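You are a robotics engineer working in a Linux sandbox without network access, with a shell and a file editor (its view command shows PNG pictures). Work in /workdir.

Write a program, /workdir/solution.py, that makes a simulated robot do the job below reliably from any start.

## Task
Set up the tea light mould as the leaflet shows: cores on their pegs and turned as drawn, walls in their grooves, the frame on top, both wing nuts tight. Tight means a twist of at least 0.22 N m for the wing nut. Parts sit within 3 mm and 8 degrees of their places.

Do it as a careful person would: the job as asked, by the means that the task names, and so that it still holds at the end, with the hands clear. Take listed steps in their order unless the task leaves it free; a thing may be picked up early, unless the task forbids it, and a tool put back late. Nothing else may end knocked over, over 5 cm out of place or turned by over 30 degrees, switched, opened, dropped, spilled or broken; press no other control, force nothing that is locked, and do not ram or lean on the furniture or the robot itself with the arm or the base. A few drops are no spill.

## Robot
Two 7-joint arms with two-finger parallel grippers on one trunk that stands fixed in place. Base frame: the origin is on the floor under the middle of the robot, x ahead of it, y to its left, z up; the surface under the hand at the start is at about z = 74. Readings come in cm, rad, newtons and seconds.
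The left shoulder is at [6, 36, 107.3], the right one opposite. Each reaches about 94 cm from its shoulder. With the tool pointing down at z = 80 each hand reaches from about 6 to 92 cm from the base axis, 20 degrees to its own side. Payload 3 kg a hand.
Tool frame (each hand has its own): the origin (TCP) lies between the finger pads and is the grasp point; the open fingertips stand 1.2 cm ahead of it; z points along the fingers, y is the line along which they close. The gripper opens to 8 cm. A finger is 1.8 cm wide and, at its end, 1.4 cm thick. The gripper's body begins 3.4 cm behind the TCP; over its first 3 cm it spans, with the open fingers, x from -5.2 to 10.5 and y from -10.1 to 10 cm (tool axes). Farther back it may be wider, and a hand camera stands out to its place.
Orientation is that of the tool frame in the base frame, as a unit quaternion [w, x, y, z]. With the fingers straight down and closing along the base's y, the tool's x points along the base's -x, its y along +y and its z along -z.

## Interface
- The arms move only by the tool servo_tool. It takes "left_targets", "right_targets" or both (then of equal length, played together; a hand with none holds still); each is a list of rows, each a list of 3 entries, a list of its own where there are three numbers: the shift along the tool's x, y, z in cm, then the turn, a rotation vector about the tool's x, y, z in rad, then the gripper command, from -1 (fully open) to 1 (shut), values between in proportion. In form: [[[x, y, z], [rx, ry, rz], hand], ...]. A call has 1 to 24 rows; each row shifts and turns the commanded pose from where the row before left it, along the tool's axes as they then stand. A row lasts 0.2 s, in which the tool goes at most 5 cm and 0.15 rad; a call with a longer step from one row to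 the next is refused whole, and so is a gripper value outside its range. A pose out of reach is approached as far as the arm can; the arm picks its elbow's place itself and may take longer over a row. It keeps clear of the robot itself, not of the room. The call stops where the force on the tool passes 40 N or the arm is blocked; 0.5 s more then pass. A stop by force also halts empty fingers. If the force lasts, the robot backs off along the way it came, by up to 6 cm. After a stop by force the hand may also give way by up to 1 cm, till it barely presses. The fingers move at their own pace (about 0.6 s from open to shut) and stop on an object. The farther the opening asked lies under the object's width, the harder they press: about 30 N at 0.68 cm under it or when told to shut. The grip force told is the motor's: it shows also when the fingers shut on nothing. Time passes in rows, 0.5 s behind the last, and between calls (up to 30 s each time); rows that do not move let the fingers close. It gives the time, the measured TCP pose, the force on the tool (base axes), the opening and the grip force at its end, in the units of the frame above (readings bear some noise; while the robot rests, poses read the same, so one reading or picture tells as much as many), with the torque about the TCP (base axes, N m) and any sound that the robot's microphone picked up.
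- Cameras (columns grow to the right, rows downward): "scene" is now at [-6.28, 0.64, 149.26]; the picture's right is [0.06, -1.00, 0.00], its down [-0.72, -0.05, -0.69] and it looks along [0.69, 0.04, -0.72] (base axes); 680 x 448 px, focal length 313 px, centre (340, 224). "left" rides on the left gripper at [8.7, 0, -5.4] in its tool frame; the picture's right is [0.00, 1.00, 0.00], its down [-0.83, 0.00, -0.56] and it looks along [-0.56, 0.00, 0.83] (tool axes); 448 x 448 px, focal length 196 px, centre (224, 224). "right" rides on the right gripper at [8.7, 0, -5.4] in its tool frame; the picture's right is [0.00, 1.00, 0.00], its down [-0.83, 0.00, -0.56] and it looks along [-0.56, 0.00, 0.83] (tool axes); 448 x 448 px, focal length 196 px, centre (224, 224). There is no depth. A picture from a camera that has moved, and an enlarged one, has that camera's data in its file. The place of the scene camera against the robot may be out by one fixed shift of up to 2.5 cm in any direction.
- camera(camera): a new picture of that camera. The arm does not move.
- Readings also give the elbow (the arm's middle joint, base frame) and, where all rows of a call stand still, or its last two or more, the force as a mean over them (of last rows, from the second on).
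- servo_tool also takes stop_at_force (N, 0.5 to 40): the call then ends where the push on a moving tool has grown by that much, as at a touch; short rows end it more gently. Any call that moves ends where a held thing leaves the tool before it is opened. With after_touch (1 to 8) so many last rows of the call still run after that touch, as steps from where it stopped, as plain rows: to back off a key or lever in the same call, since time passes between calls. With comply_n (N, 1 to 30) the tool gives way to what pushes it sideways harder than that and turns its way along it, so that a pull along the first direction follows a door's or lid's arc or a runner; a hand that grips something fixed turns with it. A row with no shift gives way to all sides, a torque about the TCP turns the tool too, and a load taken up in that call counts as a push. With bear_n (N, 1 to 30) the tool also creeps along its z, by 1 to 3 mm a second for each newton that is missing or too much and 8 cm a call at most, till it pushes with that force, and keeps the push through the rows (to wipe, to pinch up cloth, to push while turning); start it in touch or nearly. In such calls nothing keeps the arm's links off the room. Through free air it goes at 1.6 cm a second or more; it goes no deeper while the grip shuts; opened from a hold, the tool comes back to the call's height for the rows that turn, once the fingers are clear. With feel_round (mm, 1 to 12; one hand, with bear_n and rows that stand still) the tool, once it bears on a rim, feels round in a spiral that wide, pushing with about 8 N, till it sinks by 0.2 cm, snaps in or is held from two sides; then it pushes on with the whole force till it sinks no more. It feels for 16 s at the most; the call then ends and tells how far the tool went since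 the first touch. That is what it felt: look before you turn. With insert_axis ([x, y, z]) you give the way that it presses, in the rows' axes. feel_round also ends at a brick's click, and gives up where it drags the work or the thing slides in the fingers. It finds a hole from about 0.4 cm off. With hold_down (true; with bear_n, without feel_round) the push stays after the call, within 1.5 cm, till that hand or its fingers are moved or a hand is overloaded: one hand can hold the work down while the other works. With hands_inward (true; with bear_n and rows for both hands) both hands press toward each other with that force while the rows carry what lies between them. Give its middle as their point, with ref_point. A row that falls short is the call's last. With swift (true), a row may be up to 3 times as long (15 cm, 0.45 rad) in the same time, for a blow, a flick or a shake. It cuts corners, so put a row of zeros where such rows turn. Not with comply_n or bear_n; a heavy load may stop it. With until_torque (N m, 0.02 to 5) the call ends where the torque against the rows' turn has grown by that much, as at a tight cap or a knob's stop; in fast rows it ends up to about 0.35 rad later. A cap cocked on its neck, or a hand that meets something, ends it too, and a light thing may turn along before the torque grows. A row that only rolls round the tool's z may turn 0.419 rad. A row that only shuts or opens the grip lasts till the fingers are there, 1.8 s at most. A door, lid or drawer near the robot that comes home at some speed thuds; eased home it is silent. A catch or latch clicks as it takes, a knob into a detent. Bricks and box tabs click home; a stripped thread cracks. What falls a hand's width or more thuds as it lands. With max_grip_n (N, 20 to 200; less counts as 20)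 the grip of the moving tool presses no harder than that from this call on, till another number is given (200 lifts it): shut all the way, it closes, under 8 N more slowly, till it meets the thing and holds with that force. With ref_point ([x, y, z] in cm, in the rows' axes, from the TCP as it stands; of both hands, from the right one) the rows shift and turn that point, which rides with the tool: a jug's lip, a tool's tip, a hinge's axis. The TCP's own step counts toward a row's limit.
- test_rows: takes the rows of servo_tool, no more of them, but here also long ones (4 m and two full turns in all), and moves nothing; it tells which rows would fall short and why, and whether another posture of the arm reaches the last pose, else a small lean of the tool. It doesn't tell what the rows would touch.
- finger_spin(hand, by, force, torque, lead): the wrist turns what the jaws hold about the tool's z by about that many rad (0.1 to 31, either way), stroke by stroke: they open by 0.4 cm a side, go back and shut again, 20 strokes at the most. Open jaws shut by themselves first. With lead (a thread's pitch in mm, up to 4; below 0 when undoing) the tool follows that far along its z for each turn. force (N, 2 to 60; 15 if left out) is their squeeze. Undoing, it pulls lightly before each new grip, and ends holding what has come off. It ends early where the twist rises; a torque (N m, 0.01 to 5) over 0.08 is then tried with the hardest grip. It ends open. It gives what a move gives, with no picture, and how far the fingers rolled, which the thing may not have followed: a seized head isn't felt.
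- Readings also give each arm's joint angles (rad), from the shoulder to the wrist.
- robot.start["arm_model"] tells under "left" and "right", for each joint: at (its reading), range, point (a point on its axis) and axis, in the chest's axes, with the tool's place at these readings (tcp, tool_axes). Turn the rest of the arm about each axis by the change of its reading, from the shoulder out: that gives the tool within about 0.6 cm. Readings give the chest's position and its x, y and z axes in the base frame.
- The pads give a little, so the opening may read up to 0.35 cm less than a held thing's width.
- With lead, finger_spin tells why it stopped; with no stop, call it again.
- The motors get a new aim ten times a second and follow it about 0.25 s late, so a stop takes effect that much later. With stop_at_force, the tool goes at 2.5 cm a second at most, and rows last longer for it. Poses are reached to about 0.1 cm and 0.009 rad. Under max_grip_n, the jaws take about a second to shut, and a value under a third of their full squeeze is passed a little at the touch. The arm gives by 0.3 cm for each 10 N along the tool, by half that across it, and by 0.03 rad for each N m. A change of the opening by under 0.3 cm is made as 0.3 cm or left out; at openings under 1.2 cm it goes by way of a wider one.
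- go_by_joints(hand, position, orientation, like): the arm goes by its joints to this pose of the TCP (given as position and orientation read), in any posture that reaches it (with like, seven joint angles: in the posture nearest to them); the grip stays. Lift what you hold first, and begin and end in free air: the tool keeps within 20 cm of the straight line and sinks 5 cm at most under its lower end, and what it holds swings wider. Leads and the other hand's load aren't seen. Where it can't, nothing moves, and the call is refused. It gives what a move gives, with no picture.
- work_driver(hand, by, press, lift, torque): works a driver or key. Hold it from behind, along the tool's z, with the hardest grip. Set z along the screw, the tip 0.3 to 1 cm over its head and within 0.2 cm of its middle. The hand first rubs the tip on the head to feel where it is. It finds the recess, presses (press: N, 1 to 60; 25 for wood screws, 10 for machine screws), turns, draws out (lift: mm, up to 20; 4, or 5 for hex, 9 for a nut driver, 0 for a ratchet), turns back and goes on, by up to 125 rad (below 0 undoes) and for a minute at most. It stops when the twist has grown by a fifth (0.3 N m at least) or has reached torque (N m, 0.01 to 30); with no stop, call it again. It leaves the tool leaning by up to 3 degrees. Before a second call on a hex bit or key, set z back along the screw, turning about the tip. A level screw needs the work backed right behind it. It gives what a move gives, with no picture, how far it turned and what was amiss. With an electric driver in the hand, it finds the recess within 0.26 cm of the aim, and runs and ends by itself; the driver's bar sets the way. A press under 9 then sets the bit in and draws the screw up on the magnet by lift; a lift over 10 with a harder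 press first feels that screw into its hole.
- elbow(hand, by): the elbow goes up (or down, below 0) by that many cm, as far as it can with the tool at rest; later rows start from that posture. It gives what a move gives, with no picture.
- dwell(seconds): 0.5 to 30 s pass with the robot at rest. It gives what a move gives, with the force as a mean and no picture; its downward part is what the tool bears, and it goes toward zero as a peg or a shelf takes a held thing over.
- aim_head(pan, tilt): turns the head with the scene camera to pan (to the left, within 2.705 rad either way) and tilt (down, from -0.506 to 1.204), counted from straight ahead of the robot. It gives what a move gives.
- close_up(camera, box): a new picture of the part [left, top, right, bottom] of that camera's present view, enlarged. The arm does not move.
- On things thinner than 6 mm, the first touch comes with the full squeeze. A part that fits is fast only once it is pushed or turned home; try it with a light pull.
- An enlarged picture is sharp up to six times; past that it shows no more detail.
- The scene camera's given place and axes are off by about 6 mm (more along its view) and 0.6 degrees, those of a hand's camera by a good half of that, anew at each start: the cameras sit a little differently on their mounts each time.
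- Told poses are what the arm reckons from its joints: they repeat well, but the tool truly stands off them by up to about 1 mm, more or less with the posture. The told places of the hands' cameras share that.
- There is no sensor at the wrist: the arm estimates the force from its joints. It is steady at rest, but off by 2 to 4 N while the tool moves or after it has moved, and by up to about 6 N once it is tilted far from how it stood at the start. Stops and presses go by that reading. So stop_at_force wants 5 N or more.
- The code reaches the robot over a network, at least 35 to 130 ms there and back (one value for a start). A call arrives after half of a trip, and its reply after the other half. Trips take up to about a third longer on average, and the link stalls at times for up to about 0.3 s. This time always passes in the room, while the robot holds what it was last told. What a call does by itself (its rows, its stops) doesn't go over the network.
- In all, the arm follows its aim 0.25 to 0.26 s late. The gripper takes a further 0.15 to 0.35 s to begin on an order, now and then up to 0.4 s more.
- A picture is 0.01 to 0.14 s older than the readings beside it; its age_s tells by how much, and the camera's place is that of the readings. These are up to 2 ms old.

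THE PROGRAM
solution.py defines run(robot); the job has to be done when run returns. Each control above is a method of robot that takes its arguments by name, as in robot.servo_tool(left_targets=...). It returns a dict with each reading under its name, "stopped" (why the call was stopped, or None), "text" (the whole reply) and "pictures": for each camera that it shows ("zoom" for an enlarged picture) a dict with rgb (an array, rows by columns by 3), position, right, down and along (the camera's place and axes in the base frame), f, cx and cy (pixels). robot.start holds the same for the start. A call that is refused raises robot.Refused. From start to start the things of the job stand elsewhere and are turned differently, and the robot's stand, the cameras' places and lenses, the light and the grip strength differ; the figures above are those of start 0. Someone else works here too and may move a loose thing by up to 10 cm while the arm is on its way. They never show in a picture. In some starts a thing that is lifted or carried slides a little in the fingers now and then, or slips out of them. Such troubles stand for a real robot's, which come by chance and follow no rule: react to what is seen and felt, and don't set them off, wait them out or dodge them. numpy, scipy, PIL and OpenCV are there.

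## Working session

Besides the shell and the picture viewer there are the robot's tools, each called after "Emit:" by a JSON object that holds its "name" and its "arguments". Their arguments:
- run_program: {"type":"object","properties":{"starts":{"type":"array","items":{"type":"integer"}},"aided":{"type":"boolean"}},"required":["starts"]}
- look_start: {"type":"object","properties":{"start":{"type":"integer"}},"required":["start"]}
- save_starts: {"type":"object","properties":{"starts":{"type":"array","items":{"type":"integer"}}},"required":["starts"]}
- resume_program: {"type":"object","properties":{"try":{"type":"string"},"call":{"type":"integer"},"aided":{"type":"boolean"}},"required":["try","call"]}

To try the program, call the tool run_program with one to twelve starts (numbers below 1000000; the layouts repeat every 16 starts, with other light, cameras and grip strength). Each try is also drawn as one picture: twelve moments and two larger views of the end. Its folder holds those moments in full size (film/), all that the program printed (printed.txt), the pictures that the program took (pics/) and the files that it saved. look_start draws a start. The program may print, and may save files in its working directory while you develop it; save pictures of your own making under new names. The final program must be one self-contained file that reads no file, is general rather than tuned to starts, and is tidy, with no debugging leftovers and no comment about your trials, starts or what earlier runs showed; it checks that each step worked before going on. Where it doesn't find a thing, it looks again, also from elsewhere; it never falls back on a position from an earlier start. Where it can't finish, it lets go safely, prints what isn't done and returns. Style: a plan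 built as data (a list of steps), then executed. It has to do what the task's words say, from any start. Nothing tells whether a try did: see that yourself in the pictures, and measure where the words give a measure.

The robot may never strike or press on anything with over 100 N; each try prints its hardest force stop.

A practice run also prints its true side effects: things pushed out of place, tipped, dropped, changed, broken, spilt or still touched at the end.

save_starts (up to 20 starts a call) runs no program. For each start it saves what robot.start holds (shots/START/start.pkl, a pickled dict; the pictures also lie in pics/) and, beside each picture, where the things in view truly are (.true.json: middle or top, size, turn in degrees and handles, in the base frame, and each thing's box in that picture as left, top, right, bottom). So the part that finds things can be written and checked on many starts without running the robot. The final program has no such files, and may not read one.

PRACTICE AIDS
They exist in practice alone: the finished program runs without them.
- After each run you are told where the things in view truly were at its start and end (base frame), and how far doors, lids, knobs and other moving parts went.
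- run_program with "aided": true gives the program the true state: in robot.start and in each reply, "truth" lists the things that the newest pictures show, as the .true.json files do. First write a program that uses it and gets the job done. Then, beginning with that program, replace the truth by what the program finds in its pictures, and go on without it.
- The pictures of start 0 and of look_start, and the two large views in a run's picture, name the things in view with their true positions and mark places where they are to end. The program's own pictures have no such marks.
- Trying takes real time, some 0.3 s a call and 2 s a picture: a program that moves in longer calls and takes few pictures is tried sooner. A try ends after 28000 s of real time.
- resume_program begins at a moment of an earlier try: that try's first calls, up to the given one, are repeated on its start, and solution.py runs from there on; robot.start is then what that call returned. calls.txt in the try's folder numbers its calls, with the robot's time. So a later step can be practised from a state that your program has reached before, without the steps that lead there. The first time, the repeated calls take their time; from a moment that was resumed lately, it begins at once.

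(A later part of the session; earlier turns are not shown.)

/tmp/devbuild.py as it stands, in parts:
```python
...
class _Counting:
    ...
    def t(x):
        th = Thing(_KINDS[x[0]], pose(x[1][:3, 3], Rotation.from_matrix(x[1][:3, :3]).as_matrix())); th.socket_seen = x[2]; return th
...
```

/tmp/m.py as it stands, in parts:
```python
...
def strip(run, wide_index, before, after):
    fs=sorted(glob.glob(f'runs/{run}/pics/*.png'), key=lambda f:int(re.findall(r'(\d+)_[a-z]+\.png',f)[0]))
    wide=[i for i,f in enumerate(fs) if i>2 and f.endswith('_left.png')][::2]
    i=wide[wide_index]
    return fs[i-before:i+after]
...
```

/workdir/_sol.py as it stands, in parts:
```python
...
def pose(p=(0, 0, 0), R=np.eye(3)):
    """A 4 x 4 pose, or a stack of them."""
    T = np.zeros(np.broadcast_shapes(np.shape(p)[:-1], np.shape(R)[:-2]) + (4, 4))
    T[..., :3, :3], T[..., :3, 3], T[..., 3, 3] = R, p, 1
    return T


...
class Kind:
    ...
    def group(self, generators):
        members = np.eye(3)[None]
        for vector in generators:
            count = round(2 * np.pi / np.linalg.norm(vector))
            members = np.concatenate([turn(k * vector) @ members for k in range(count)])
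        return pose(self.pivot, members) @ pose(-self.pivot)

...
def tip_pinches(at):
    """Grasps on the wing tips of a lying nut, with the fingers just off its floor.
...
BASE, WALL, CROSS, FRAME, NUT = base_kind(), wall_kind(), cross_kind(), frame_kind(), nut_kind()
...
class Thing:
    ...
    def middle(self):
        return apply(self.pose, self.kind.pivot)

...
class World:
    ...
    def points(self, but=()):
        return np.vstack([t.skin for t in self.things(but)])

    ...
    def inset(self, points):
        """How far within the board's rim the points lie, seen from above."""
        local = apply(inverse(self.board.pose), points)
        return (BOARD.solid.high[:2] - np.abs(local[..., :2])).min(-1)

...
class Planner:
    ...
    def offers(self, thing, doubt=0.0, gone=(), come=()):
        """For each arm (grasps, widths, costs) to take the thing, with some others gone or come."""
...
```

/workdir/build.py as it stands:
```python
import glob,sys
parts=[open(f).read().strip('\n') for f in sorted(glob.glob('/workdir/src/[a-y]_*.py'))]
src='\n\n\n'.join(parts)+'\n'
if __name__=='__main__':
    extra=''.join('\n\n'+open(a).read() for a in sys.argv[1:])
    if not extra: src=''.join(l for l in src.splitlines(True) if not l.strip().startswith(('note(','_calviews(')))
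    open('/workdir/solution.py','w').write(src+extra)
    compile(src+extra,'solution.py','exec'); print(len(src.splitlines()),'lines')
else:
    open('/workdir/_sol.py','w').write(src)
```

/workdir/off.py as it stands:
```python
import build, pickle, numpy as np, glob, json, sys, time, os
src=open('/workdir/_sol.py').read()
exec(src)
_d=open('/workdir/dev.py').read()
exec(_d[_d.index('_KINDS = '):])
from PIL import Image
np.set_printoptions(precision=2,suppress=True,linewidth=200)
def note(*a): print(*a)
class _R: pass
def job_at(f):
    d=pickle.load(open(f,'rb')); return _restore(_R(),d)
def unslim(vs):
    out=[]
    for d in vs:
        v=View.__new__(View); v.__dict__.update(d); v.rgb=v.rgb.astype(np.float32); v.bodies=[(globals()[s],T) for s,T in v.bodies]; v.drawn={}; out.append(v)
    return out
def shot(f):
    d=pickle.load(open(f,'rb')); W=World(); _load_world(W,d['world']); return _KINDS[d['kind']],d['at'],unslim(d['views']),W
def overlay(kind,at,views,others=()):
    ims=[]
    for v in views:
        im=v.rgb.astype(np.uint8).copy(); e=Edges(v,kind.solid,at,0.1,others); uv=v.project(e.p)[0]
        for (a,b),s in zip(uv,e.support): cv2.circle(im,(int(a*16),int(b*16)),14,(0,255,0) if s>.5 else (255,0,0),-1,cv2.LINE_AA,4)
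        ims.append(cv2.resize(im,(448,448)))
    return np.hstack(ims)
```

```bash
cd /workdir && cat /tmp/rn.py; cat /tmp/chk.py | tail -30
```

```text
from off import *
import re
def note(*a): pass
cases=[]
for f in sorted(glob.glob('runs/05[1-9]*/log.txt')+glob.glob('runs/06*/log.txt')):
    cp=None; seen=set()
    for l in open(f):
        m=re.search(r'STEP (.*) cp (\d+)',l)
        if m: cp=m.group(2)
        if re.search(r'move wing nut.* w1\.76',l) and cp not in seen:
            seen.add(cp); cases.append((os.path.dirname(f),cp,l.strip()))
base=NUT.costs.copy()
for d,cp,l in cases:
    try: job=job_at(f'{d}/cp{cp}.pkl')
    except Exception as e: print(d,cp,'no cp'); continue
    W,P=job.world,job.planner
    print(d[5:],cp,l[8:60])
    for nut in [t for t in W.loose if t.kind is NUT]:
        out=[]
        for extra in (0,30):
            NUT.costs=base+extra*np.isclose(NUT.widths,1.76)
            m=P.next_move(nut,job.step_for(nut),P.offers(nut))
            out.append('%.1f w%.2f'%(m.cost,m.width) if m else 'none')
        print('     ',nut.middle,nut.pose[:3,2],out)
import numpy as np
# order: base, star, heart, hexagon, 2 walls, 4 cross, frame, 2 nuts (x y z yaw), copied from the reported end states
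D={
400:"76.5 15.0 78.8 -91|76.7 21.0 77.7 -90|76.5 15.0 77.7 -91|76.4 9.0 77.7 89|79.6 15.0 78.1 90|73.4 15.0 78.1 -90|76.4 12.0 78.4 -90|76.6 24.0 78.4 89|76.4 6.0 78.4 -90|76.5 18.0 78.4 90|76.5 15.0 80.9 90|76.4 3.1 82.4 0|76.6 26.9 82.4 0",
401:"51.2 9.8 78.8 -90|51.4 15.8 77.7 -90|51.2 9.8 77.7 -90|51.2 3.8 77.7 -90|54.3 9.8 78.1 90|48.1 9.8 78.1 -90|51.3 12.8 78.4 -90|51.2 0.8 78.4 90|51.2 6.8 78.4 -90|51.3 18.8 78.4 -90|51.2 9.8 80.9 -90|51.2 -2.1 82.4 0|51.2 21.7 82.4 0",
403:"54.7 3.2 78.8 -91|54.9 9.2 77.7 -91|54.7 3.2 77.7 -91|54.6 -2.9 77.7 89|57.8 3.1 78.1 89|51.6 3.2 78.1 -91|54.6 -5.9 78.4 -91|54.9 12.2 78.4 89|54.8 6.2 78.4 -91|54.7 0.2 78.4 -91|54.7 3.1 80.9 -91|54.6 -8.7 82.4 0|54.9 15.1 82.4 0",
404:"60.3 8.5 78.8 -88|60.3 14.5 77.7 -88|60.4 8.4 77.7 -88|60.6 2.5 77.7 -88|63.4 8.5 78.1 92|57.2 8.3 78.1 -88|60.0 17.4 78.4 92|60.2 11.4 78.4 92|60.6 -0.6 78.4 -88|60.5 5.5 78.4 92|60.3 8.4 80.9 -88|59.9 20.4 82.4 0|60.8 -3.4 82.4 0",
405:"65.6 0.0 78.8 -91|65.8 6.0 77.7 -90|65.5 0.0 77.7 -91|65.5 -6.0 77.7 -91|62.4 0.1 78.1 -91|68.6 0.0 78.1 89|65.7 9.0 78.4 -91|65.6 3.0 78.4 89|65.5 -2.9 78.4 89|65.4 -9.0 78.4 -91|65.5 0.0 80.9 -91|65.7 11.9 82.4 0|65.4 -11.9 82.4 0",
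407:"56.2 4.9 78.8 -92|56.5 10.9 77.7 -92|56.2 4.9 77.7 -92|55.9 -1.1 77.7 88|59.3 4.8 78.1 88|53.1 5.0 78.1 -92|56.1 1.9 78.4 -92|56.3 7.9 78.4 88|56.5 13.9 78.4 -92|55.8 -4.1 78.4 -92|56.1 4.8 80.9 -92|56.6 16.8 82.4 0|55.7 -7.0 82.4 0",
408:"52.8 4.0 78.8 -94|53.4 10.0 77.7 -94|52.8 4.0 77.7 -94|52.5 -2.0 77.7 86|49.7 4.2 78.1 -94|55.9 3.8 78.1 86|52.7 1.0 78.4 -93|53.4 13.0 78.4 87|53.1 7.0 78.4 87|52.3 -4.9 78.4 87|52.9 4.0 80.9 -94|52.1 -7.9 82.4 0|53.6 15.9 82.4 0",
409:"60.4 7.9 78.8 63|57.6 2.7 77.7 63|60.4 8.0 77.7 63|63.1 13.3 77.7 -117|63.2 6.6 78.1 63|57.6 9.3 78.1 -117|56.3 -0.1 78.4 -116|59.0 5.2 78.4 64|64.4 16.0 78.4 64|61.7 10.6 78.4 -116|60.3 7.9 80.9 -117|55.0 -2.7 82.4 0|65.7 18.6 82.4 0",
411:"68.8 0.1 78.8 -84|68.3 6.0 77.7 -84|68.8 0.0 77.7 -85|69.4 -5.9 77.7 96|65.7 -0.3 78.1 -84|71.9 0.3 78.1 96|69.1 -2.9 78.4 -84|68.4 3.0 78.4 -84|69.8 -8.9 78.4 96|67.8 9.0 78.4 -85|68.7 0.0 80.9 -84|70.0 -11.8 82.4 0|67.5 11.9 82.4 0",
413:"53.8 -3.3 78.8 -83|53.2 2.6 77.7 -83|53.8 -3.4 77.7 -83|54.5 -9.3 77.7 97|56.8 -2.9 78.1 97|50.7 -3.7 78.1 -83|54.9 -12.3 78.4 -83|53.4 -0.4 78.4 97|54.1 -6.3 78.4 -83|52.7 5.6 78.4 97|53.7 -3.4 80.9 -83|55.2 -15.1 82.4 0|52.3 8.5 82.4 0",
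414:"47.1 -9.2 78.8 87|46.6 -15.2 77.7 87|47.2 -9.2 77.7 87|47.5 -3.2 77.7 87|50.3 -9.3 78.1 87|44.1 -9.0 78.1 -93|46.6 -18.2 78.4 -93|47.0 -12.2 78.4 -93|47.4 -6.2 78.4 87|47.7 -0.2 78.4 87|47.1 -9.2 80.9 -93|46.4 -21.1 82.4 0|47.8 2.7 82.4 0",
415:"61.5 4.2 78.8 -91|61.9 10.2 77.7 -91|61.6 4.2 77.7 -92|61.4 -1.8 77.7 88|64.6 4.1 78.1 89|58.4 4.3 78.1 -91|61.5 1.2 78.4 89|61.3 -4.8 78.4 -91|61.6 7.2 78.4 -91|61.8 13.2 78.4 -91|61.6 4.2 80.9 -91|61.8 16.1 82.4 0|61.2 -7.7 82.4 0"}
seats=[[(-6,.165,77.75,0)],[(0,0,77.75,0)],[(6,0,77.75,0)]]+[[(0,3.1,78.15,180),(0,-3.1,78.15,0)]]*2+[[(x,0,78.4,0) for x in(-9,-3,3,9)]]*4+[[(0,0,80.9,0)]]+[[(x,0,82.42,0) for x in(-11.95,11.95)]]*2
sym=[360,360,180,360,360,180,180,180,180,180,None,None]
for s,t in D.items():
    r=np.array([p.split() for p in t.split('|')],float); b=r[0]; a=np.radians(b[3]); R=np.array([[np.cos(a),np.sin(a)],[-np.sin(a),np.cos(a)]])
    dm=am=0; used=set()
    for i,(p,ss,m) in enumerate(zip(r[1:],seats,sym)):
        l=np.r_[R@(p[:2]-b[:2]),p[2]]; q=min(ss,key=lambda q:np.linalg.norm(l-q[:3])); used.add(q)
        dm=max(dm,np.linalg.norm(l-q[:3]))
        if m: am=max(am,abs((p[3]-b[3]-q[3]+m/2)%m-m/2))
    print(s,'seats filled',len(used),'worst offset %.1f mm'%(10*dm),'worst turn %.0f deg'%am)
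```

```bash
cd /workdir && cat > /tmp/rn2.py <<'E'
from off import *
import re
def note(*a): pass
cases=[]
for f in sorted(glob.glob('runs/05[1-9]*/log.txt')+glob.glob('runs/06*/log.txt')):
    cp=None; seen=set()
    for l in open(f):
        m=re.search(r'STEP (.*) cp (\d+)',l)
        if m: cp=m.group(2)
        if re.search(r'move wing nut.* w1\.76',l) and cp not in seen:
            seen.add(cp); cases.append((os.path.dirname(f),cp,l.strip()))
for d,cp,l in cases:
    try: job=job_at(f'{d}/cp{cp}.pkl')
    except Exception as e: print(d,cp,'no cp'); continue
    W,P=job.world,job.planner
    print(d[5:],cp,l[8:140])
    for nut in [t for t in W.loose if t.kind is NUT]:
        tp=tip_pinches(nut.pose)
        off=P.offers(nut)
        s=[]
        for arm,(g,w,c) in off.items():
            s.append({round(float(x),2):round(float(c[np.isclose(w,x)].min()),1) for x in np.unique(w.round(2))})
        near=cKDTree(W.points([nut])).query(nut.middle)[0]
        print('     ',nut.middle.round(1),'x.z %.2f up.z %.2f'%(nut.pose[2,0],nut.pose[2,2]),'tips',len(tp),'inset %.1f near %.1f'%(W.inset(nut.middle[None])[0],near),s)
E
PYTHONPATH=.:$PYTHONPATH timeout 500 python3 /tmp/rn2.py
```

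```text
051_start514 1215 ove wing nut left cost 36.2 w1.76 tilt 2>0 [57.15 28.9  75.55] grasp [-0.2   0.74  0.88]
      [44.3 28.5 75.4] x.z -0.24 up.z 0.03 tips 34 inset 10.1 near 14.5 [{0.36: inf, 1.76: inf, 1.98: inf, 3.68: inf, 3.72: inf}, {0.36: inf, 1.76: inf, 1.98: inf, 3.68: inf, 3.72: inf}]
      [ 50.  -41.8  74.7] x.z -0.00 up.z -0.48 tips 34 inset -1.6 near 28.3 [{0.36: inf, 1.76: inf, 1.98: inf, 3.68: inf, 3.72: inf}, {0.36: inf, 1.76: inf, 1.98: inf, 3.68: inf, 3.72: inf}]
054_start624 844 ove wing nut right cost 35.6 w1.76 tilt 2>0 [57.56 -3.25 75.55] grasp [ 0.2  -0.74  0.88]
      [57.7  8.3 75.5] x.z 0.26 up.z 0.00 tips 34 inset 11.4 near 10.5 [{0.36: inf, 1.76: 8.8, 1.98: inf, 3.68: inf, 3.72: inf}, {0.36: inf, 1.76: 9.4, 1.98: inf, 3.68: inf, 3.72: inf}]
057_start657 887 ove wing nut left cost 34.9 w1.76 tilt 1>0 [51.28 37.9  75.55] grasp [0.   0.75 0.88]
      [49.2 50.1 75.5] x.z 0.00 up.z -0.00 tips 34 inset 0.8 near 26.9 [{0.36: inf, 1.76: 8.1, 1.98: inf, 3.68: inf, 3.72: 4.5}, {0.36: inf, 1.76: inf, 1.98: inf, 3.68: inf, 3.72: inf}]
057_start658 694 ove wing nut left cost 35.7 w1.76 tilt 3>0 [54.42 28.81 75.55] grasp [ 0.2  -0.74  0.88]
      [44.5 25.1 75.5] x.z 0.26 up.z -0.00 tips 34 inset 10.1 near 11.3 [{0.36: inf, 1.76: 8.7, 1.98: inf, 3.68: inf, 3.72: inf}, {0.36: inf, 1.76: 10.2, 1.98: inf, 3.68: inf, 3.72: inf}]
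      [ 50.  -41.7  74.7] x.z 0.26 up.z 0.00 tips 34 inset -1.4 near 28.7 [{0.36: inf, 1.76: inf, 1.98: inf, 3.68: inf, 3.72: inf}, {0.36: inf, 1.76: inf, 1.98: inf, 3.68: inf, 3.72: inf}]
057_start658 745 ove wing nut left cost 34.7 w1.76 tilt 1>0 [54.42 26.76 75.55] grasp [ 0.2  -0.74  0.88]
      [54.4 27.8 75.5] x.z 0.26 up.z -0.00 tips 34 inset 14.0 near 13.7 [{0.36: inf, 1.76: 7.5, 1.98: inf, 3.68: 5.5, 3.72: inf}, {0.36: inf, 1.76: 13.5, 1.98: inf, 3.68: 9.2, 3.72: inf}]
      [ 50.1 -41.8  74.5] x.z -0.04 up.z -0.41 tips 34 inset -1.6 near 28.6 [{0.36: inf, 1.76: inf, 1.98: inf, 3.68: inf, 3.72: inf}, {0.36: inf, 1.76: inf, 1.98: inf, 3.68: inf, 3.72: inf}]
057_start658 777 ove wing nut left cost 34.8 w1.76 tilt 1>0 [54.42 26.76 75.55] grasp [ 0.2  -0.74  0.88]
      [54.4 27.8 75.5] x.z 0.26 up.z -0.00 tips 34 inset 14.0 near 13.7 [{0.36: inf, 1.76: 7.5, 1.98: inf, 3.68: 5.5, 3.72: inf}, {0.36: inf, 1.76: 14.9, 1.98: inf, 3.68: 9.3, 3.72: inf}]
      [ 50.1 -41.8  74.5] x.z -0.04 up.z -0.41 tips 34 inset -1.6 near 28.6 [{0.36: inf, 1.76: inf, 1.98: inf, 3.68: inf, 3.72: inf}, {0.36: inf, 1.76: inf, 1.98: inf, 3.68: inf, 3.72: inf}]
057_start674 860 ove wing nut left cost 34.0 w1.76 tilt 1>0 [54.35 28.78 75.55] grasp [ 0.2  -0.74  0.88]
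      [44.5 25.  75.5] x.z 0.26 up.z -0.00 tips 34 inset 10.1 near 11.1 [{0.36: inf, 1.76: 8.4, 1.98: inf, 3.68: inf, 3.72: inf}, {0.36: inf, 1.76: 9.8, 1.98: inf, 3.68: inf, 3.72: inf}]
      [ 49.9 -42.   74.7] x.z 0.26 up.z -0.00 tips 34 inset -1.7 near 28.8 [{0.36: inf, 1.76: inf, 1.98: inf, 3.68: inf, 3.72: inf}, {0.36: inf, 1.76: inf, 1.98: inf, 3.68: inf, 3.72: inf}]
063_start522 743 ove wing nut right cost 35.5 w1.76 tilt 1>0 [55.27 -2.78 75.55] grasp [-0.   -0.75  0.88]
      [ 58.1 -24.1  75.4] x.z -0.01 up.z 0.01 tips 34 inset 5.5 near 25.4 [{0.36: inf, 1.76: 14.4, 1.98: inf, 3.68: inf, 3.72: inf}, {0.36: inf, 1.76: 10.1, 1.98: inf, 3.68: inf, 3.72: inf}]
063_start705 637 ove wing nut left cost 36.4 w1.76 tilt 1>0 [60.01 32.82 75.55] grasp [0.   0.75 0.88]
      [67.4  1.8 75.4] x.z -0.00 up.z 0.00 tips 34 inset 0.9 near 7.6 [{0.36: inf, 1.76: inf, 1.98: inf, 3.68: inf, 3.72: inf}, {0.36: inf, 1.76: inf, 1.98: inf, 3.68: inf, 3.72: inf}]
      [49.  50.  75.5] x.z 0.26 up.z -0.00 tips 34 inset 0.7 near 26.8 [{0.36: inf, 1.76: 7.6, 1.98: inf, 3.68: 5.7, 3.72: inf}, {0.36: inf, 1.76: inf, 1.98: inf, 3.68: inf, 3.72: inf}]
063_start705 685 ove wing nut left cost 35.8 w1.76 tilt 1>0 [60.01 32.82 75.55] grasp [0.2  0.74 0.88]
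      [60.  33.8 75.5] x.z -0.00 up.z 0.00 tips 34 inset 8.0 near 11.3 [{0.36: inf, 1.76: 7.8, 1.98: inf, 3.68: 4.8, 3.72: 4.0}, {0.36: inf, 1.76: inf, 1.98: inf, 3.68: inf, 3.72: inf}]
      [49.1 50.  75.5] x.z -0.00 up.z -0.00 tips 34 inset 0.8 near 17.7 [{0.36: inf, 1.76: 7.8, 1.98: inf, 3.68: 4.6, 3.72: 4.1}, {0.36: inf, 1.76: inf, 1.98: inf, 3.68: inf, 3.72: inf}]
```

```bash
cd /workdir && cat src/g_job.py
```

```text
# ---------------------------------------------------------------- the work

STOCK = [(STAR, 1), (HEART, 1), (HEXAGON, 1), (CROSS, 4), (FRAME, 1), (WALL, 2), (NUT, 2)]
SEEN = 0.45
WING_GAP = 5.2


class Job:
    """The robot's skills for this job, and what it knows of the room."""

    def __init__(self, robot):
        readings = dict(robot.start)
        self.robot, self.world = robot, World()
        self.arms = [Arm(robot, side, readings) for side in ("left", "right")]
        self.planner = Planner(self.world, self.arms)
        self.fitted, self.scene, self.surveys, self.doubt, self.drawn = {}, None, 0, 0.0, 0.0
        self.stock_taken = self.in_reach = self.tight = self.base_lost = self.stale = self.unchecked = False

    # ------------------------------------------------------------ going about

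    def park(self, arm):
        rest = self.planner.parking(arm)
        if apart(arm.aim, rest)[0] > 2:
            self.cross(arm, rest)

    def cross(self, arm, goal):
        """Goes to the goal, or above it; where no way leads straight there, by way of easier poses."""
        planner = self.planner
        self.lift(arm)
        for attempt in range(5):
            arm.straighten()
            way = planner.route(arm, goal)
            if way is not None and arm.arrives_by_legs(way):
                return arm.straighten()
            arm.arrives_by_legs(planner.detour(arm, attempt))
        arm.missed.append(goal)
        raise Trouble(f"no clear way for the {arm.side} arm")

    def lift(self, arm):
        above = self.planner.raised(arm, arm.aim)
        if apart(above, arm.aim)[0] > 0.1:
            arm.go(above, step=2.0 if arm.load else 4.5)

    def travel(self, arm, goal):
        self.park(self.planner.other(arm))
        self.cross(arm, goal)

    def let_go(self, arm):
        """Opens the fingers a little and draws them up and away."""
        width, arm.load = max(arm.gap, arm.load.width if arm.load else 0), None
        arm.set_gap(width + RELEASE_SLACK)
        arm.go(shifted(arm.aim, 2.5 * way_out(arm.aim)), step=1.0)
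        self.lift(arm)

    # ------------------------------------------------------------ finding things

    def find_board(self):
        for arm in self.arms:
            arm.go(pose((44, 36 * arm.sign, 110), DOWN))
        pan, down = self.robot.start["head pan, tilt"]
        for more_pan, more_down in ((0, 0), (0.4, 0), (-0.4, 0), (0, 0.3), (0, -0.3)):
            if more_pan or more_down:
                self.robot.aim_head(pan=pan + more_pan, tilt=down + more_down)
            picture = self.robot.camera(camera="scene")["pictures"]["scene"]
            scene = View(picture, colour_cast(picture))
            if self.world.find_board([scene]):
                return scene
        raise Trouble("the work board is not in sight")

    def overview(self):
        """Wide views of the whole board by each arm, from other places each time."""
        ahead, aside, heading = [(-2, 0, 0), (5, 5, 0.5), (-9, -5, -0.5)][self.surveys % 3]
        self.surveys += 1
        views = {}
        for arm in self.arms:
            R, views[arm] = headed(heading * arm.sign, 0.35), []
            arm.opening = FULL_GAP
            for y in (10 + aside, 32 + aside):
                eye = self.world.board.middle * (1, 1, 0) + (ahead, arm.sign * y, 112)
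                eye[1] = max(eye[1], self.world.wall_y + 22)
                tools = pose(eye - R @ CAMERA[:3, 3] - np.outer(np.arange(0, 21, 2), X), R)
                q, reached = arm.solve(tools)
                self.travel(arm, tools[np.argmax(reached & (q[:, 3] > 1.1))])
                views[arm].append(arm.view())
        return views

    def find_base(self, views):
        world = self.world
        known = world.base, world.placed, world.loose
        world.base, world.placed, world.loose = None, [], []
        found = world.scan(BASE, 1, views, margin=0)
        world.base, world.placed, world.loose = known
        if not found:
            raise Trouble("the mould's base is not in sight")
        world.base = world.base or found[0]
        world.move_base(min(found[0].pose @ BASE.alike, key=lambda at: apart(at, world.base.pose)[1]))
        self.base_lost = False

    def find_parts(self, views):
        """Lists the loose parts anew; one that is missing or on the mould stays till a closer look."""
        world = self.world
        before, world.loose = world.loose, [t for t in world.loose if world.on_mould(t) < 0]
        for kind, count in STOCK:
            count -= sum(t.kind is kind for t in world.things())
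            old = [t for t in before if t.kind is kind and t not in world.loose]
            found = world.scan(kind, count, views, 12 if self.surveys < 4 else 25, old) if count else []
            world.loose += (found + [t for t in old if t not in found and world.vacant(kind, t.pose, found)])[:count]

    def calibrate(self, arm, wide):
        """Finds how the hand's camera sits on its mount, from the base seen from afar and from all sides."""
        base, views = self.world.base, []
        for tool in self.planner.viewpoints(arm, base, 5)[1]:
            self.travel(arm, tool)
            views += [arm.view(apply(base.pose, x * X), 10) for x in (-6.5, 6.5)]
        _calviews(arm, views)
        others = self.world.bodies([base])
        at = fit(BASE.plain, base.pose, views, ON_BOARD, (1.2, 0.8, 0.5), others)
        at = max(at @ BASE.alike, key=lambda way_round: stripe_shown(way_round, views))
        prior, mount = self.world.laid(BASE, at), arm.mount
        at, mount = fit(BASE.plain, at, views + wide, ON_BOARD, (1.2, 0.9, 0.7, 0.5, 0.35), others, prior, mount)
        for _ in range(3):
            at, mount = fit(BASE.solid, at, views + wide, ON_BOARD, REACHES[1:], others, prior, mount)
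        if Match(BASE, at, views, others).edges < 0.65 or stripe_shown(at, views) < 0.05:
            raise Lost(base)
        base.pose, arm.mount = at, mount

    def take_stock(self):
        """Finds the room's things, and again once the cameras are known better."""
        world = self.world
        self.scene = self.scene or self.find_board()
        views = self.overview()
        wide = sum(views.values(), [])
        world.find_board(wide)
        world.find_side_wall(views[self.arms[1]])
        self.find_base(wide)
        world.find_leaflet(wide + [self.scene])
        self.find_parts(wide)
        for arm in sorted(self.arms, key=lambda a: -self.planner.viewpoints(a, world.base, 5)[0]):
            self.calibrate(arm, views[arm])
        world.find_board(wide)
        world.find_leaflet(wide + [self.scene])
        world.loose = []
        self.find_parts(wide)
        self.stock_taken, self.stale = True, False

    def survey(self):
        views = sum(self.overview().values(), [])
        if self.base_lost:
            self.find_base(views)
            self.unchecked = True
        self.find_parts(views)
        self.stale = False

    def views_of(self, thing, count, radius, arms=None):
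        choices = [(arm, *self.planner.viewpoints(arm, thing, count)) for arm in arms or self.arms]
        arm, _, tools = min(choices, key=lambda c: c[1] + 1.5 * (c[0].aim[2, 3] > 105))
        if not tools:
            raise Trouble(f"no camera gets near the {thing.kind.name}")
        arm.opening, views = FULL_GAP, []
        for tool in tools:
            self.travel(arm, tool)
            views.append(arm.view(thing.middle, radius))
        return views

    def close_views(self, thing):
        return self.views_of(thing, 2, thing.kind.solid.radius + 2.5)

    def proves(self, match, share):
        """Whether the views bear out this share of a thing's edges; after troubles less will do."""
        return match.edges > max(SEEN, share - 0.015 * self.doubt)

    def examine(self, thing):
        """Finds a loose thing's exact pose from two sides."""
        world, kind = self.world, thing.kind
        proof = Stand.proof if kind is WALL else SEEN
        for hint, share in ((0.7 * SEEN, proof), (SEEN, proof), (SEEN, SEEN)):
            match = world.locate(thing, self.close_views(thing))
            if match.score < hint:
                break
            moved = np.linalg.norm(apply(match.pose, kind.pivot) - thing.middle)
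            if mismatch(kind, match.pose, thing.pose, kind.fits) > 0.8:
                thing.forget_socket()
            thing.pose = match.pose
            if match.score > SEEN and self.proves(match, share) and moved < 2:
                thing.examined = True
                return
        world.loose.remove(thing)
        world.not_found.append(thing)
        raise Lost(thing)

    def track_base(self, views):
        """Finds the mould roughly by all that is on it, then finely by the base's own edges."""
        world, base = self.world, self.world.base
        whole = [base] + world.placed
        steps = [x * np.eye(6)[0] for x in (0.35, -0.35, 0.7, -0.7, 1.05, -1.05, 1.4, -1.4)]
        steps += itertools.product((0, 0.6, -0.6), (0.7, -0.7), [0], [0], [0], [0])
        match = tracked(Assembly(whole), base.pose, views, world.bodies(whole), ON_BOARD,
                        strays(base.pose, steps), enough=0.78 if world.placed else 0.84)
        if match.edges < SEEN:
            raise Lost(base)
        world.move_base(match.pose)
        match = refined(BASE, base.pose, views, world.bodies([base]), spread(0.1, 0.01, 0.002, 0.01), 0.17)
        world.move_base(match.pose)

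    def inspect(self):
        """Looks over the parts that were fitted last; one that is out of place counts as loose again.

        A loose part that lies on the mould hides what is under it, so the look waits till it is gone.
        """
        world = self.world
        for thing in [t for t in world.loose if world.on_mould(t) < 0]:
            self.examine(thing)
        views = self.views_of(world.base, 2, 15)
        self.track_base(views)
        if any(world.on_mould(t) < 0 for t in world.loose):
            return
        kinds = max(self.fitted, key=PLAN.index).touches if self.fitted else ()
        for step, thing in list(self.fitted.items()):
            if step.kind in kinds and not (self.confirm(step, views) or self.confirm(step, self.close_views(thing))):
                self.unfit(step)
                raise Lost(thing, "is not in its place")
        self.unchecked = False
        if self.tight and not all(self.down(step) or self.down(step, again=True) for step in NUTS):
            self.tight = False
            raise Trouble("a wing nut is not down on the frame")

    def down(self, step, again=False):
        """Whether a nut lies on the frame, as last seen or at a closer look."""
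        nut = self.fitted[step]
        if again:
            self.confirm(step, self.close_views(nut))
        return nut.pose[2, 3] < BOARD_TOP + FRAME_TOP + 0.25

    def confirm(self, step, views):
        """Whether the views show a fitted part in its place."""
        thing = self.fitted[step]
        match = self.world.locate_fitted(step, thing, views)
        if not self.proves(match, step.proof):
            return False
        thing.pose = match.pose
        return step.accepts(self.world, match.pose)

    def fit(self, step, thing):
        self.world.loose.remove(thing)
        self.world.placed.append(thing)
        self.fitted[step], self.unchecked = thing, True

    def unfit(self, step):
        thing = self.fitted.pop(step)
        self.world.placed.remove(thing)
        self.world.loose.append(thing)
        self.tight = False
        return thing

    # ------------------------------------------------------------ handling

    def grip(self, thing, move):
        arm, kind = move.arm, thing.kind
        arm.opening = min(move.width + PICK_SLACK, FULL_GAP)
        tool = thing.pose @ move.grasp
        self.travel(arm, shifted(tool, 4 * way_out(tool)))
        views, others = [arm.view(thing.middle, kind.solid.radius + 1.5)], self.world.bodies([thing])
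        match = tracked(kind, thing.pose, views, others, spread(0.1, 0.01, 0.003, 0.03))
        if match.score > 0.7 * SEEN and mismatch(kind, match.pose, thing.pose) < 0.5:
            thing.pose = match.pose
        elif self.doubt < 4:
            raise Lost(thing)
        tool = thing.pose @ move.grasp
        low = min(self.world.headroom(apply(T, FINGER.corners)).min() for T in finger_poses(tool, arm.opening))
        tool = shifted(tool, -low * Z * (low < 0.15))
        arm.go(shifted(tool, 3.5 * way_out(tool)), stop_at_force=12)
        way = shifted(tool, np.outer((0.6, 0.45, 0.3, 0.2, 0.1, 0), way_out(tool)))
        if arm.follow(way, step=0.5, stop_at_force=7) and apart(arm.tool, tool)[0] > 0.3:
            note("met", arm.tool[:3, 3], tool[:3, 3], low, arm.readings[arm.side + "_force"], arm.readings["text"][:150])
            raise Trouble(f"the fingers met something above the {kind.name}")
        arm.shut()
        if not -0.45 < arm.gap - move.width < 0.3:
            self.let_go(arm)
            raise Lost(thing, "was not between the fingers as meant")

    def pick(self, thing, move):
        arm = move.arm
        self.grip(thing, move)
        arm.load = Load(thing, move.grasp, arm.gap)
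        arm.go(shifted(arm.aim, 1.5 * way_out(arm.aim)), step=0.75)
        note("  slant", self.world.before_board(thing.middle), [T[:3, 3] - arm.aim[:3, 3] for T in self.planner.slant(arm)])
        arm.arrives(self.planner.slant(arm), step=2.0)
        self.lift(arm)

    def gauge(self, arm, views):
        """Measures how the held thing sits in the fingers, between which it may slide and swing."""
        thing, R = arm.load.thing, np.kron(np.eye(2), arm.tool[:3, :3])
        weights = R @ np.diag(1 / np.array([0.2, 0.04, 0.2, 0.01, 0.08, 0.015]) ** 2) @ R.T
        tip = 0.6 / thing.kind.solid.radius
        steps = itertools.product((0, 0.35, -0.35), [0], (0, 0.35, 0.7), [0], (0, tip, -tip), [0])
        match = tracked(thing.kind, thing.pose, views, (), weights, strays(arm.tool, steps))
        if match.edges < SEEN:
            raise Trouble(f"the {thing.kind.name} sits askew in the fingers")
        thing.pose, arm.load.grasp = match.pose, inverse(match.pose) @ arm.tool

    def load_view(self, arm):
        thing = arm.load.thing
        return arm.view(thing.middle, min(thing.kind.solid.radius + 1, 11))

    def read_socket(self, arm):
        """Shows a core's underside to the other hand's camera, to see how its square socket is turned."""
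        planner, viewer, load = self.planner, self.planner.other(arm), arm.load
        for show, look in planner.showings(arm):
            self.travel(arm, show)
            viewer.opening = FULL_GAP
            self.cross(viewer, look)
            views, core = [viewer.view(load.thing.middle, 3.2)], load.thing
            moves = pose(CHANCE.normal(size=(12, 3)) * 0.3)
            at = tracked(core.kind, core.pose, views, arm.bodies, spread(0.3, 0.3, 0.05, 0.05), moves).pose
            match = best_variant(core.kind, at, views, arm.bodies, at)
< truncated lines 316-353 >
...     thing = arm.load.thing
        self.doubt += not move
        move = move or self.planner.put_away(thing, arm.holding())
        if not move:
            raise Trouble(f"there is no place for the {thing.kind.name}")
        self.travel(arm, shifted(move.to @ arm.load.grasp, 1.5 * Z))
        with contextlib.suppress(Trouble):
            self.gauge(arm, [self.load_view(arm)])
        tool = move.to @ arm.load.grasp
        if not arm.follow([shifted(tool, 1.2 * Z)], step=1.5, stop_at_force=10):
            arm.follow([shifted(tool, -0.2 * Z)], step=0.15, stop_at_force=5)
        self.let_go(arm)
        thing.pose = self.world.laid(thing.kind, move.to)

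    def nudge(self, thing):
        """Pushes a thing that cannot be taken as it lies a little way, with shut fingers."""
        move = self.planner.push(thing, self.doubt)
        if not move:
            raise Trouble(f"the {thing.kind.name} cannot be taken as it lies")
        arm, way = move.arm, unit((move.to - thing.pose)[:3, 3])
        start = shifted(thing.pose @ move.grasp, -PUSH_LEAD * way)
        arm.opening = 0.0
        self.travel(arm, shifted(start, 3 * Z))
        if not arm.follow([shifted(start, 3 * Z), start], step=0.4, stop_at_force=7):
            arm.follow([shifted(start, (PUSH_LEAD + PUSH) * way)], step=0.5, stop_at_force=10)
        elif apart(arm.tool, start)[0] < 1.2:
            arm.press(7, rub=[PUSH * way / 18] * 18)
        else:
            raise Trouble(f"the fingers met something above the {thing.kind.name}")
        arm.go(shifted(arm.aim, 2 * Z - 0.5 * way), step=1.0)
        thing.pose, self.doubt = move.to, self.doubt + 1

    def draw_nearer(self, step):
        """Moves the empty base a little way by its middle peg, if a hand would hardly reach its stud."""
        world, base = self.world, self.world.base
        move = self.planner.drag(step.seats, step.most - self.drawn, self.doubt)
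        self.in_reach = not move or self.drawn > step.most - 1 or self.doubt > 12
        if self.in_reach:
            return
        self.doubt += 1
        for thing in world.loose:
            if world.on_mould(thing, move.to) < 1:
                return self.clear_away(thing)
        arm, way = move.arm, (move.to - base.pose)[:3, 3]
        self.grip(base, move)
        start, self.unchecked = arm.aim, True
        arm.follow(shifted(start, np.array([0.4 * Z, 0.4 * Z + way])), step=0.2, stop_at_force=15)
        note("drawn", way, arm.tool[:3, 3], arm.readings[arm.side + "_force"], arm.gap)
        way = (arm.aim - start)[:3, 3] * (1, 1, 0)
        base.pose, self.drawn = shifted(base.pose, way), self.drawn + np.linalg.norm(way)
        arm.follow([shifted(start, way)], step=0.1, stop_at_force=8)
        self.let_go(arm)

    def sight(self, arm, step):
        """Measures the held part and its seat in the same pictures."""
        world, thing = self.world, arm.load.thing
        views = [self.load_view(arm), arm.view(world.seat(step)[:3, 3], 13)]
        self.gauge(arm, views[:1])
        self.track_base(views)
        weights = spread(0.05, 0.01, 0.01, 0.005)
        for wall in [t for t in world.placed if t.kind is WALL and thing.kind is CROSS]:
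            wall.pose = refined(WALL, wall.pose, views, world.bodies([wall]), weights, 0.17).pose

    def insert(self, arm, step, at):
        """Lowers the held part into its seat; where it catches, it feels or tries for the way in."""
        world, kind, mouth = self.world, step.kind, step.entry
        short = (at - world.seat(step))[2] @ np.r_[kind.pivot, 1]
        turned = inverse(world.seat(step)) @ shifted(at, -short * Z)
        bottom = short if short > 0.1 else -0.3

        def tool(x, y, height, lean=0.0, pitch=0.0):
            return world.seat(step) @ pose((x, y, height), turn((lean, pitch, 0))) @ turned @ arm.load.grasp

        def left():
            return (arm.tool - tool(0, 0, 0))[2, 3]

        self.travel(arm, tool(0, 0, mouth + 1.6))
        self.sight(arm, step)
        arm.go(tool(0, 0, mouth + 1.6), step=1.5, stop_at_force=12)
        for count, (x, y) in enumerate(step.trials):
            arm.go(tool(0, 0, mouth + 0.8), step=0.5, stop_at_force=8)
            self.sight(arm, step)
            way, enough = [tool(*row) for row in np.add(step.way_in, (x, y, mouth, 0, 0))], step.slides + 0.02 * count
            arm.go(way[0], step=0.5)
            if not arm.follow(way[1:], step=0.1, stop_at_force=step.touch):
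                arm.follow([tool(x, y, bottom)], step=0.25, stop_at_force=8)
            note("insert", x, y, "left %.2f" % left(), arm.readings[arm.side + "_force"])
            for rub, options in step.presses:
                if left() > enough:
                    arm.press(10, np.outer(rub, world.seat(step)[:3, 0]), **options)
                    note("feel", options, (inverse(world.seat(step)) @ arm.tool - inverse(world.seat(step)) @ tool(0, 0, 0))[:3, 3], arm.readings[arm.side + "_force"], arm.readings["time"])
            if -0.5 < left() < enough:
                return
            arm.go(shifted(arm.aim, max(0.2, mouth + 0.8 - left()) * Z), step=0.5)
        raise Trouble(f"the {kind.name} does not go into its place")

    def shift(self, thing, step, aside=False):
        """Takes a loose part and puts it into its seat or, failing that, down at a better place."""
        planner = self.planner
        offers = planner.offers(thing, self.doubt)
        move = (planner.next_move(thing, step, offers, aside) or planner.for_takeover(thing, offers)
                or planner.put_away(thing, offers))
        if not move:
            return self.nudge(thing)
        arm = move.arm
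        self.pick(thing, move)
        self.gauge(arm, [self.load_view(arm)])
        move = planner.next_move(thing, step, arm.holding(), aside)
        if move.home and not thing.socket_seen:
            self.read_socket(arm)
            move = planner.next_move(thing, step, arm.holding())
        if not move and planner.for_takeover(thing, arm.holding()):
            arm = self.hand_over(arm)
            move = planner.next_move(thing, step, arm.holding(), aside)
        if move.home:
            self.insert(arm, step, move.to)
            self.fit(step, thing)
            self.let_go(arm)
            thing.pose = shifted(move.to, (self.world.seat(step) - move.to)[:3] @ np.r_[thing.kind.pivot, 1])
        else:
            self.set_down(arm, move)

    # ------------------------------------------------------------ the nuts

    def straddle(self, arm, step):
        """Lowers open jaws round a nut on its stud, so that its wings point out between them."""
        world, nut = self.world, self.fitted[step]

        def tools(headings):
            return pose(apply(world.base.pose, np.r_[step.place[:2, 3], FRAME_TOP + 1.5]), headed(headings))

        headings = np.arange(24) * np.pi / 12
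        q, reached = arm.solve(tools(headings))
        heading = headings[np.argmax(arm.slack(q)[:, 6] * reached)]
        arm.opening = WING_GAP
        self.cross(arm, shifted(tools(heading), 3.5 * Z))
        views = [arm.view(nut.middle, radius) for radius in (4, 13)]
        self.track_base(views)
        match = world.locate_fitted(step, nut, views[:1])
        if not self.proves(match, 0.55):
            raise Lost(nut)
        nut.pose = match.pose
        arm.go(shifted(tools(heading), 3 * Z), tools(heading), step=0.5, stop_at_force=8)
        wings = (inverse(arm.aim) @ nut.pose)[:3, 0]
        arm.roll((np.arctan2(wings[1], wings[0]) + np.pi / 2) % np.pi - np.pi / 2)

    def regrip(self, arm, nut):
        """Takes a nut by its hub, half a turn farther back if the wrist allows."""
        if arm.opening < WING_GAP:
            arm.set_gap(WING_GAP)
        if arm.roll_room()[0] > np.pi and arm.roll(-np.pi)[0] > 0.3 - np.pi:
            raise Trouble(f"the {arm.side} hand cannot turn back")
        arm.shut()
        if not 1.15 < arm.gap < 1.75:
            raise Lost(nut, "is not between the fingers by its hub")

    def tighten(self, step):
        """With a hand on each nut, one turns while the other keeps the mould from turning along.

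        The higher nut is turned first, so that the frame comes down level. The torque's reading is
        rough, so a nut counts as tight only once it has stopped the hand twice running.
        """
        seats = self.world.left_to_right(step.seats)
        nuts = {arm: self.fitted[seat] for arm, seat in zip(self.arms, seats)}
        self.park(self.arms[1])
        for arm, seat in zip(self.arms, seats):
            self.straddle(arm, seat)
            self.regrip(arm, nuts[arm])
        heights = np.array([nut.pose[2, 3] - BOARD_TOP - FRAME_TOP for nut in nuts.values()])
        heights = dict(zip(nuts, heights if np.ptp(heights) > 0.2 else [heights.mean()] * 2))
        stops = dict.fromkeys(self.arms, 0)
        for _ in range(80):
            arm = min(self.arms, key=lambda a: (stops[a], -heights[a]))
            came, stopped = arm.roll(min(np.pi, arm.roll_room()[1]), 0.4 if heights[arm] > 0.2 else 0.14,
                                     until_torque=step.torque)
            note("stroke", arm.side, "h%.2f came %.2f" % (heights[arm], came), stopped, arm.readings[arm.side + "_ft_torque"], [a.readings[a.side + "_force"] for a in self.arms])
            heights[arm] -= PITCH * came / (2 * np.pi)
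            nuts[arm].pose = pose(nuts[arm].pose[:3, 3], arm.tool[:3, :3] @ DOWN)
            if came > 0.9:
                stops = {a: 0 if a is arm else min(count, 1) for a, count in stops.items()}
            if stopped and "torque" not in stopped:
                raise Trouble(f"the {arm.side} hand was stopped at its nut: {stopped}")
            if stopped:
                stops[arm], heights[arm] = stops[arm] + 1, 0.0
            if min(stops.values()) >= 2:
                self.tight = self.unchecked = True
                return
            self.regrip(arm, nuts[arm])
        raise Trouble("the wing nuts do not get tight")

    # ------------------------------------------------------------ keeping order

    def step_for(self, thing):
        return next(s for s in PLAN if s.kind is thing.kind and s not in self.fitted)

    def hemmed_in(self, thing):
        """Whether the parts that go in before it would leave the hand no room at a loose part."""
        world, planner = self.world, self.planner
        earlier = PLAN[:PLAN.index(self.step_for(thing))]
        come = [Thing(s.kind, world.seat(s)) for s in earlier if s.kind and s not in self.fitted]
        if not come or world.on_mould(thing) > 9:
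            return False
        later = least_cost(planner.offers(thing, gone=world.loose, come=come))
        return world.on_mould(thing) < 0.2 or later > np.clip(least_cost(planner.offers(thing)) + 5, 10, 40)

    def in_the_way(self, thing):
        """The loose neighbour that keeps the hand from a part, if there is one."""
        planner = self.planner
        near = sorted(self.world.loose, key=lambda t: np.linalg.norm(t.skin - thing.middle, axis=1).min())
        near = [t for t in near if t is not thing]
        if least_cost(planner.offers(thing)) == np.inf:
            for count in range(1, min(4, len(near) + 1)):
                if least_cost(planner.offers(thing, gone=near[:count])) < np.inf:
                    return near[count - 1]
        return None

    def effort(self, thing):
        """A cost for choosing this one among like parts; one that lies on the mould comes first."""
        cost = min(least_cost(self.planner.offers(thing)), 30) + 8 * thing.kind.upset(thing.pose[:3, :3])
        off = self.world.on_mould(thing)
        return cost + 0.05 * off - 50 * (off < 0.2) + self.doubt * CHANCE.random()

    def clear_away(self, thing):
        self.examine(thing)
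        thing = self.in_the_way(thing) or thing
        self.shift(thing, self.step_for(thing), aside=True)

    def bring(self, step):
        """Makes the next move towards having a step's part in its place."""
        world = self.world
        things = [t for t in world.loose if t.kind is step.kind]
        wanted = sum(s.kind is step.kind and s not in self.fitted for s in PLAN)
        if len(things) < (wanted if self.doubt < 8 else 1):
            raise Trouble(f"a {step.kind.name} is not in sight")
        for thing in things:
            if len(things) > 1 and not thing.examined:
                self.examine(thing)
        thing = min(things, key=self.effort)
        if world.on_mould(thing) < 0:
            self.examine(thing)
            if step.accepts(world, thing.pose):
                return self.fit(step, thing)
        later = [s for s in PLAN[PLAN.index(step):] if s in self.fitted and s.kind is not step.kind]
        if later:
            return self.clear_away(self.unfit(later[-1]))
        blocker = next((t for t in world.loose if t is not thing and self.hemmed_in(t)), None)
        if blocker is None:
            self.examine(thing)
            blocker = self.in_the_way(thing)
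        return self.shift(thing, step, aside=self.unchecked) if blocker is None else self.clear_away(blocker)

    def free_hands(self):
        """Puts down what a hand holds, and lifts both hands clear."""
        for arm in self.arms:
            if arm.load:
                thing = arm.load.thing
                self.set_down(arm, self.planner.next_move(thing, self.step_for(thing), arm.holding(), aside=True))
            elif arm.opening < arm.gap - 0.3:
                self.let_go(arm)
            elif self.scene:
                self.lift(arm)

    def catch_up(self):
        """Brings the hands and the knowledge of the room into order before the next move."""
        self.free_hands()
        if not self.stock_taken:
            self.take_stock()
        if self.stale:
            self.survey()
        if self.unchecked:
            self.inspect()

    def suspect(self, trouble):
        """After a trouble everything is looked at anew, and later choices vary more."""
        self.doubt += 2
        self.stale, self.unchecked = True, bool(self.fitted)
        thing = getattr(trouble, "thing", None)
        if thing in self.world.loose:
            thing.forget_socket()
            if thing.middle[2] > BOARD_TOP + 3 and self.world.on_mould(thing) > 0:
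                thing.pose = self.world.laid(thing.kind, thing.pose)
        self.base_lost |= thing is not None and thing is self.world.base

    def withdraw(self):
        """Ends with empty hands clear of the work; what has no place is lowered where it is."""
        for arm in self.arms:
            with contextlib.suppress(Trouble, self.robot.Refused):
                self.free_hands()
            with contextlib.suppress(Trouble, self.robot.Refused):
                if arm.load:
                    arm.follow([shifted(arm.aim, -40 * Z)], step=1.0, stop_at_force=6)
                    self.let_go(arm)
                if self.scene:
                    self.park(arm)
```

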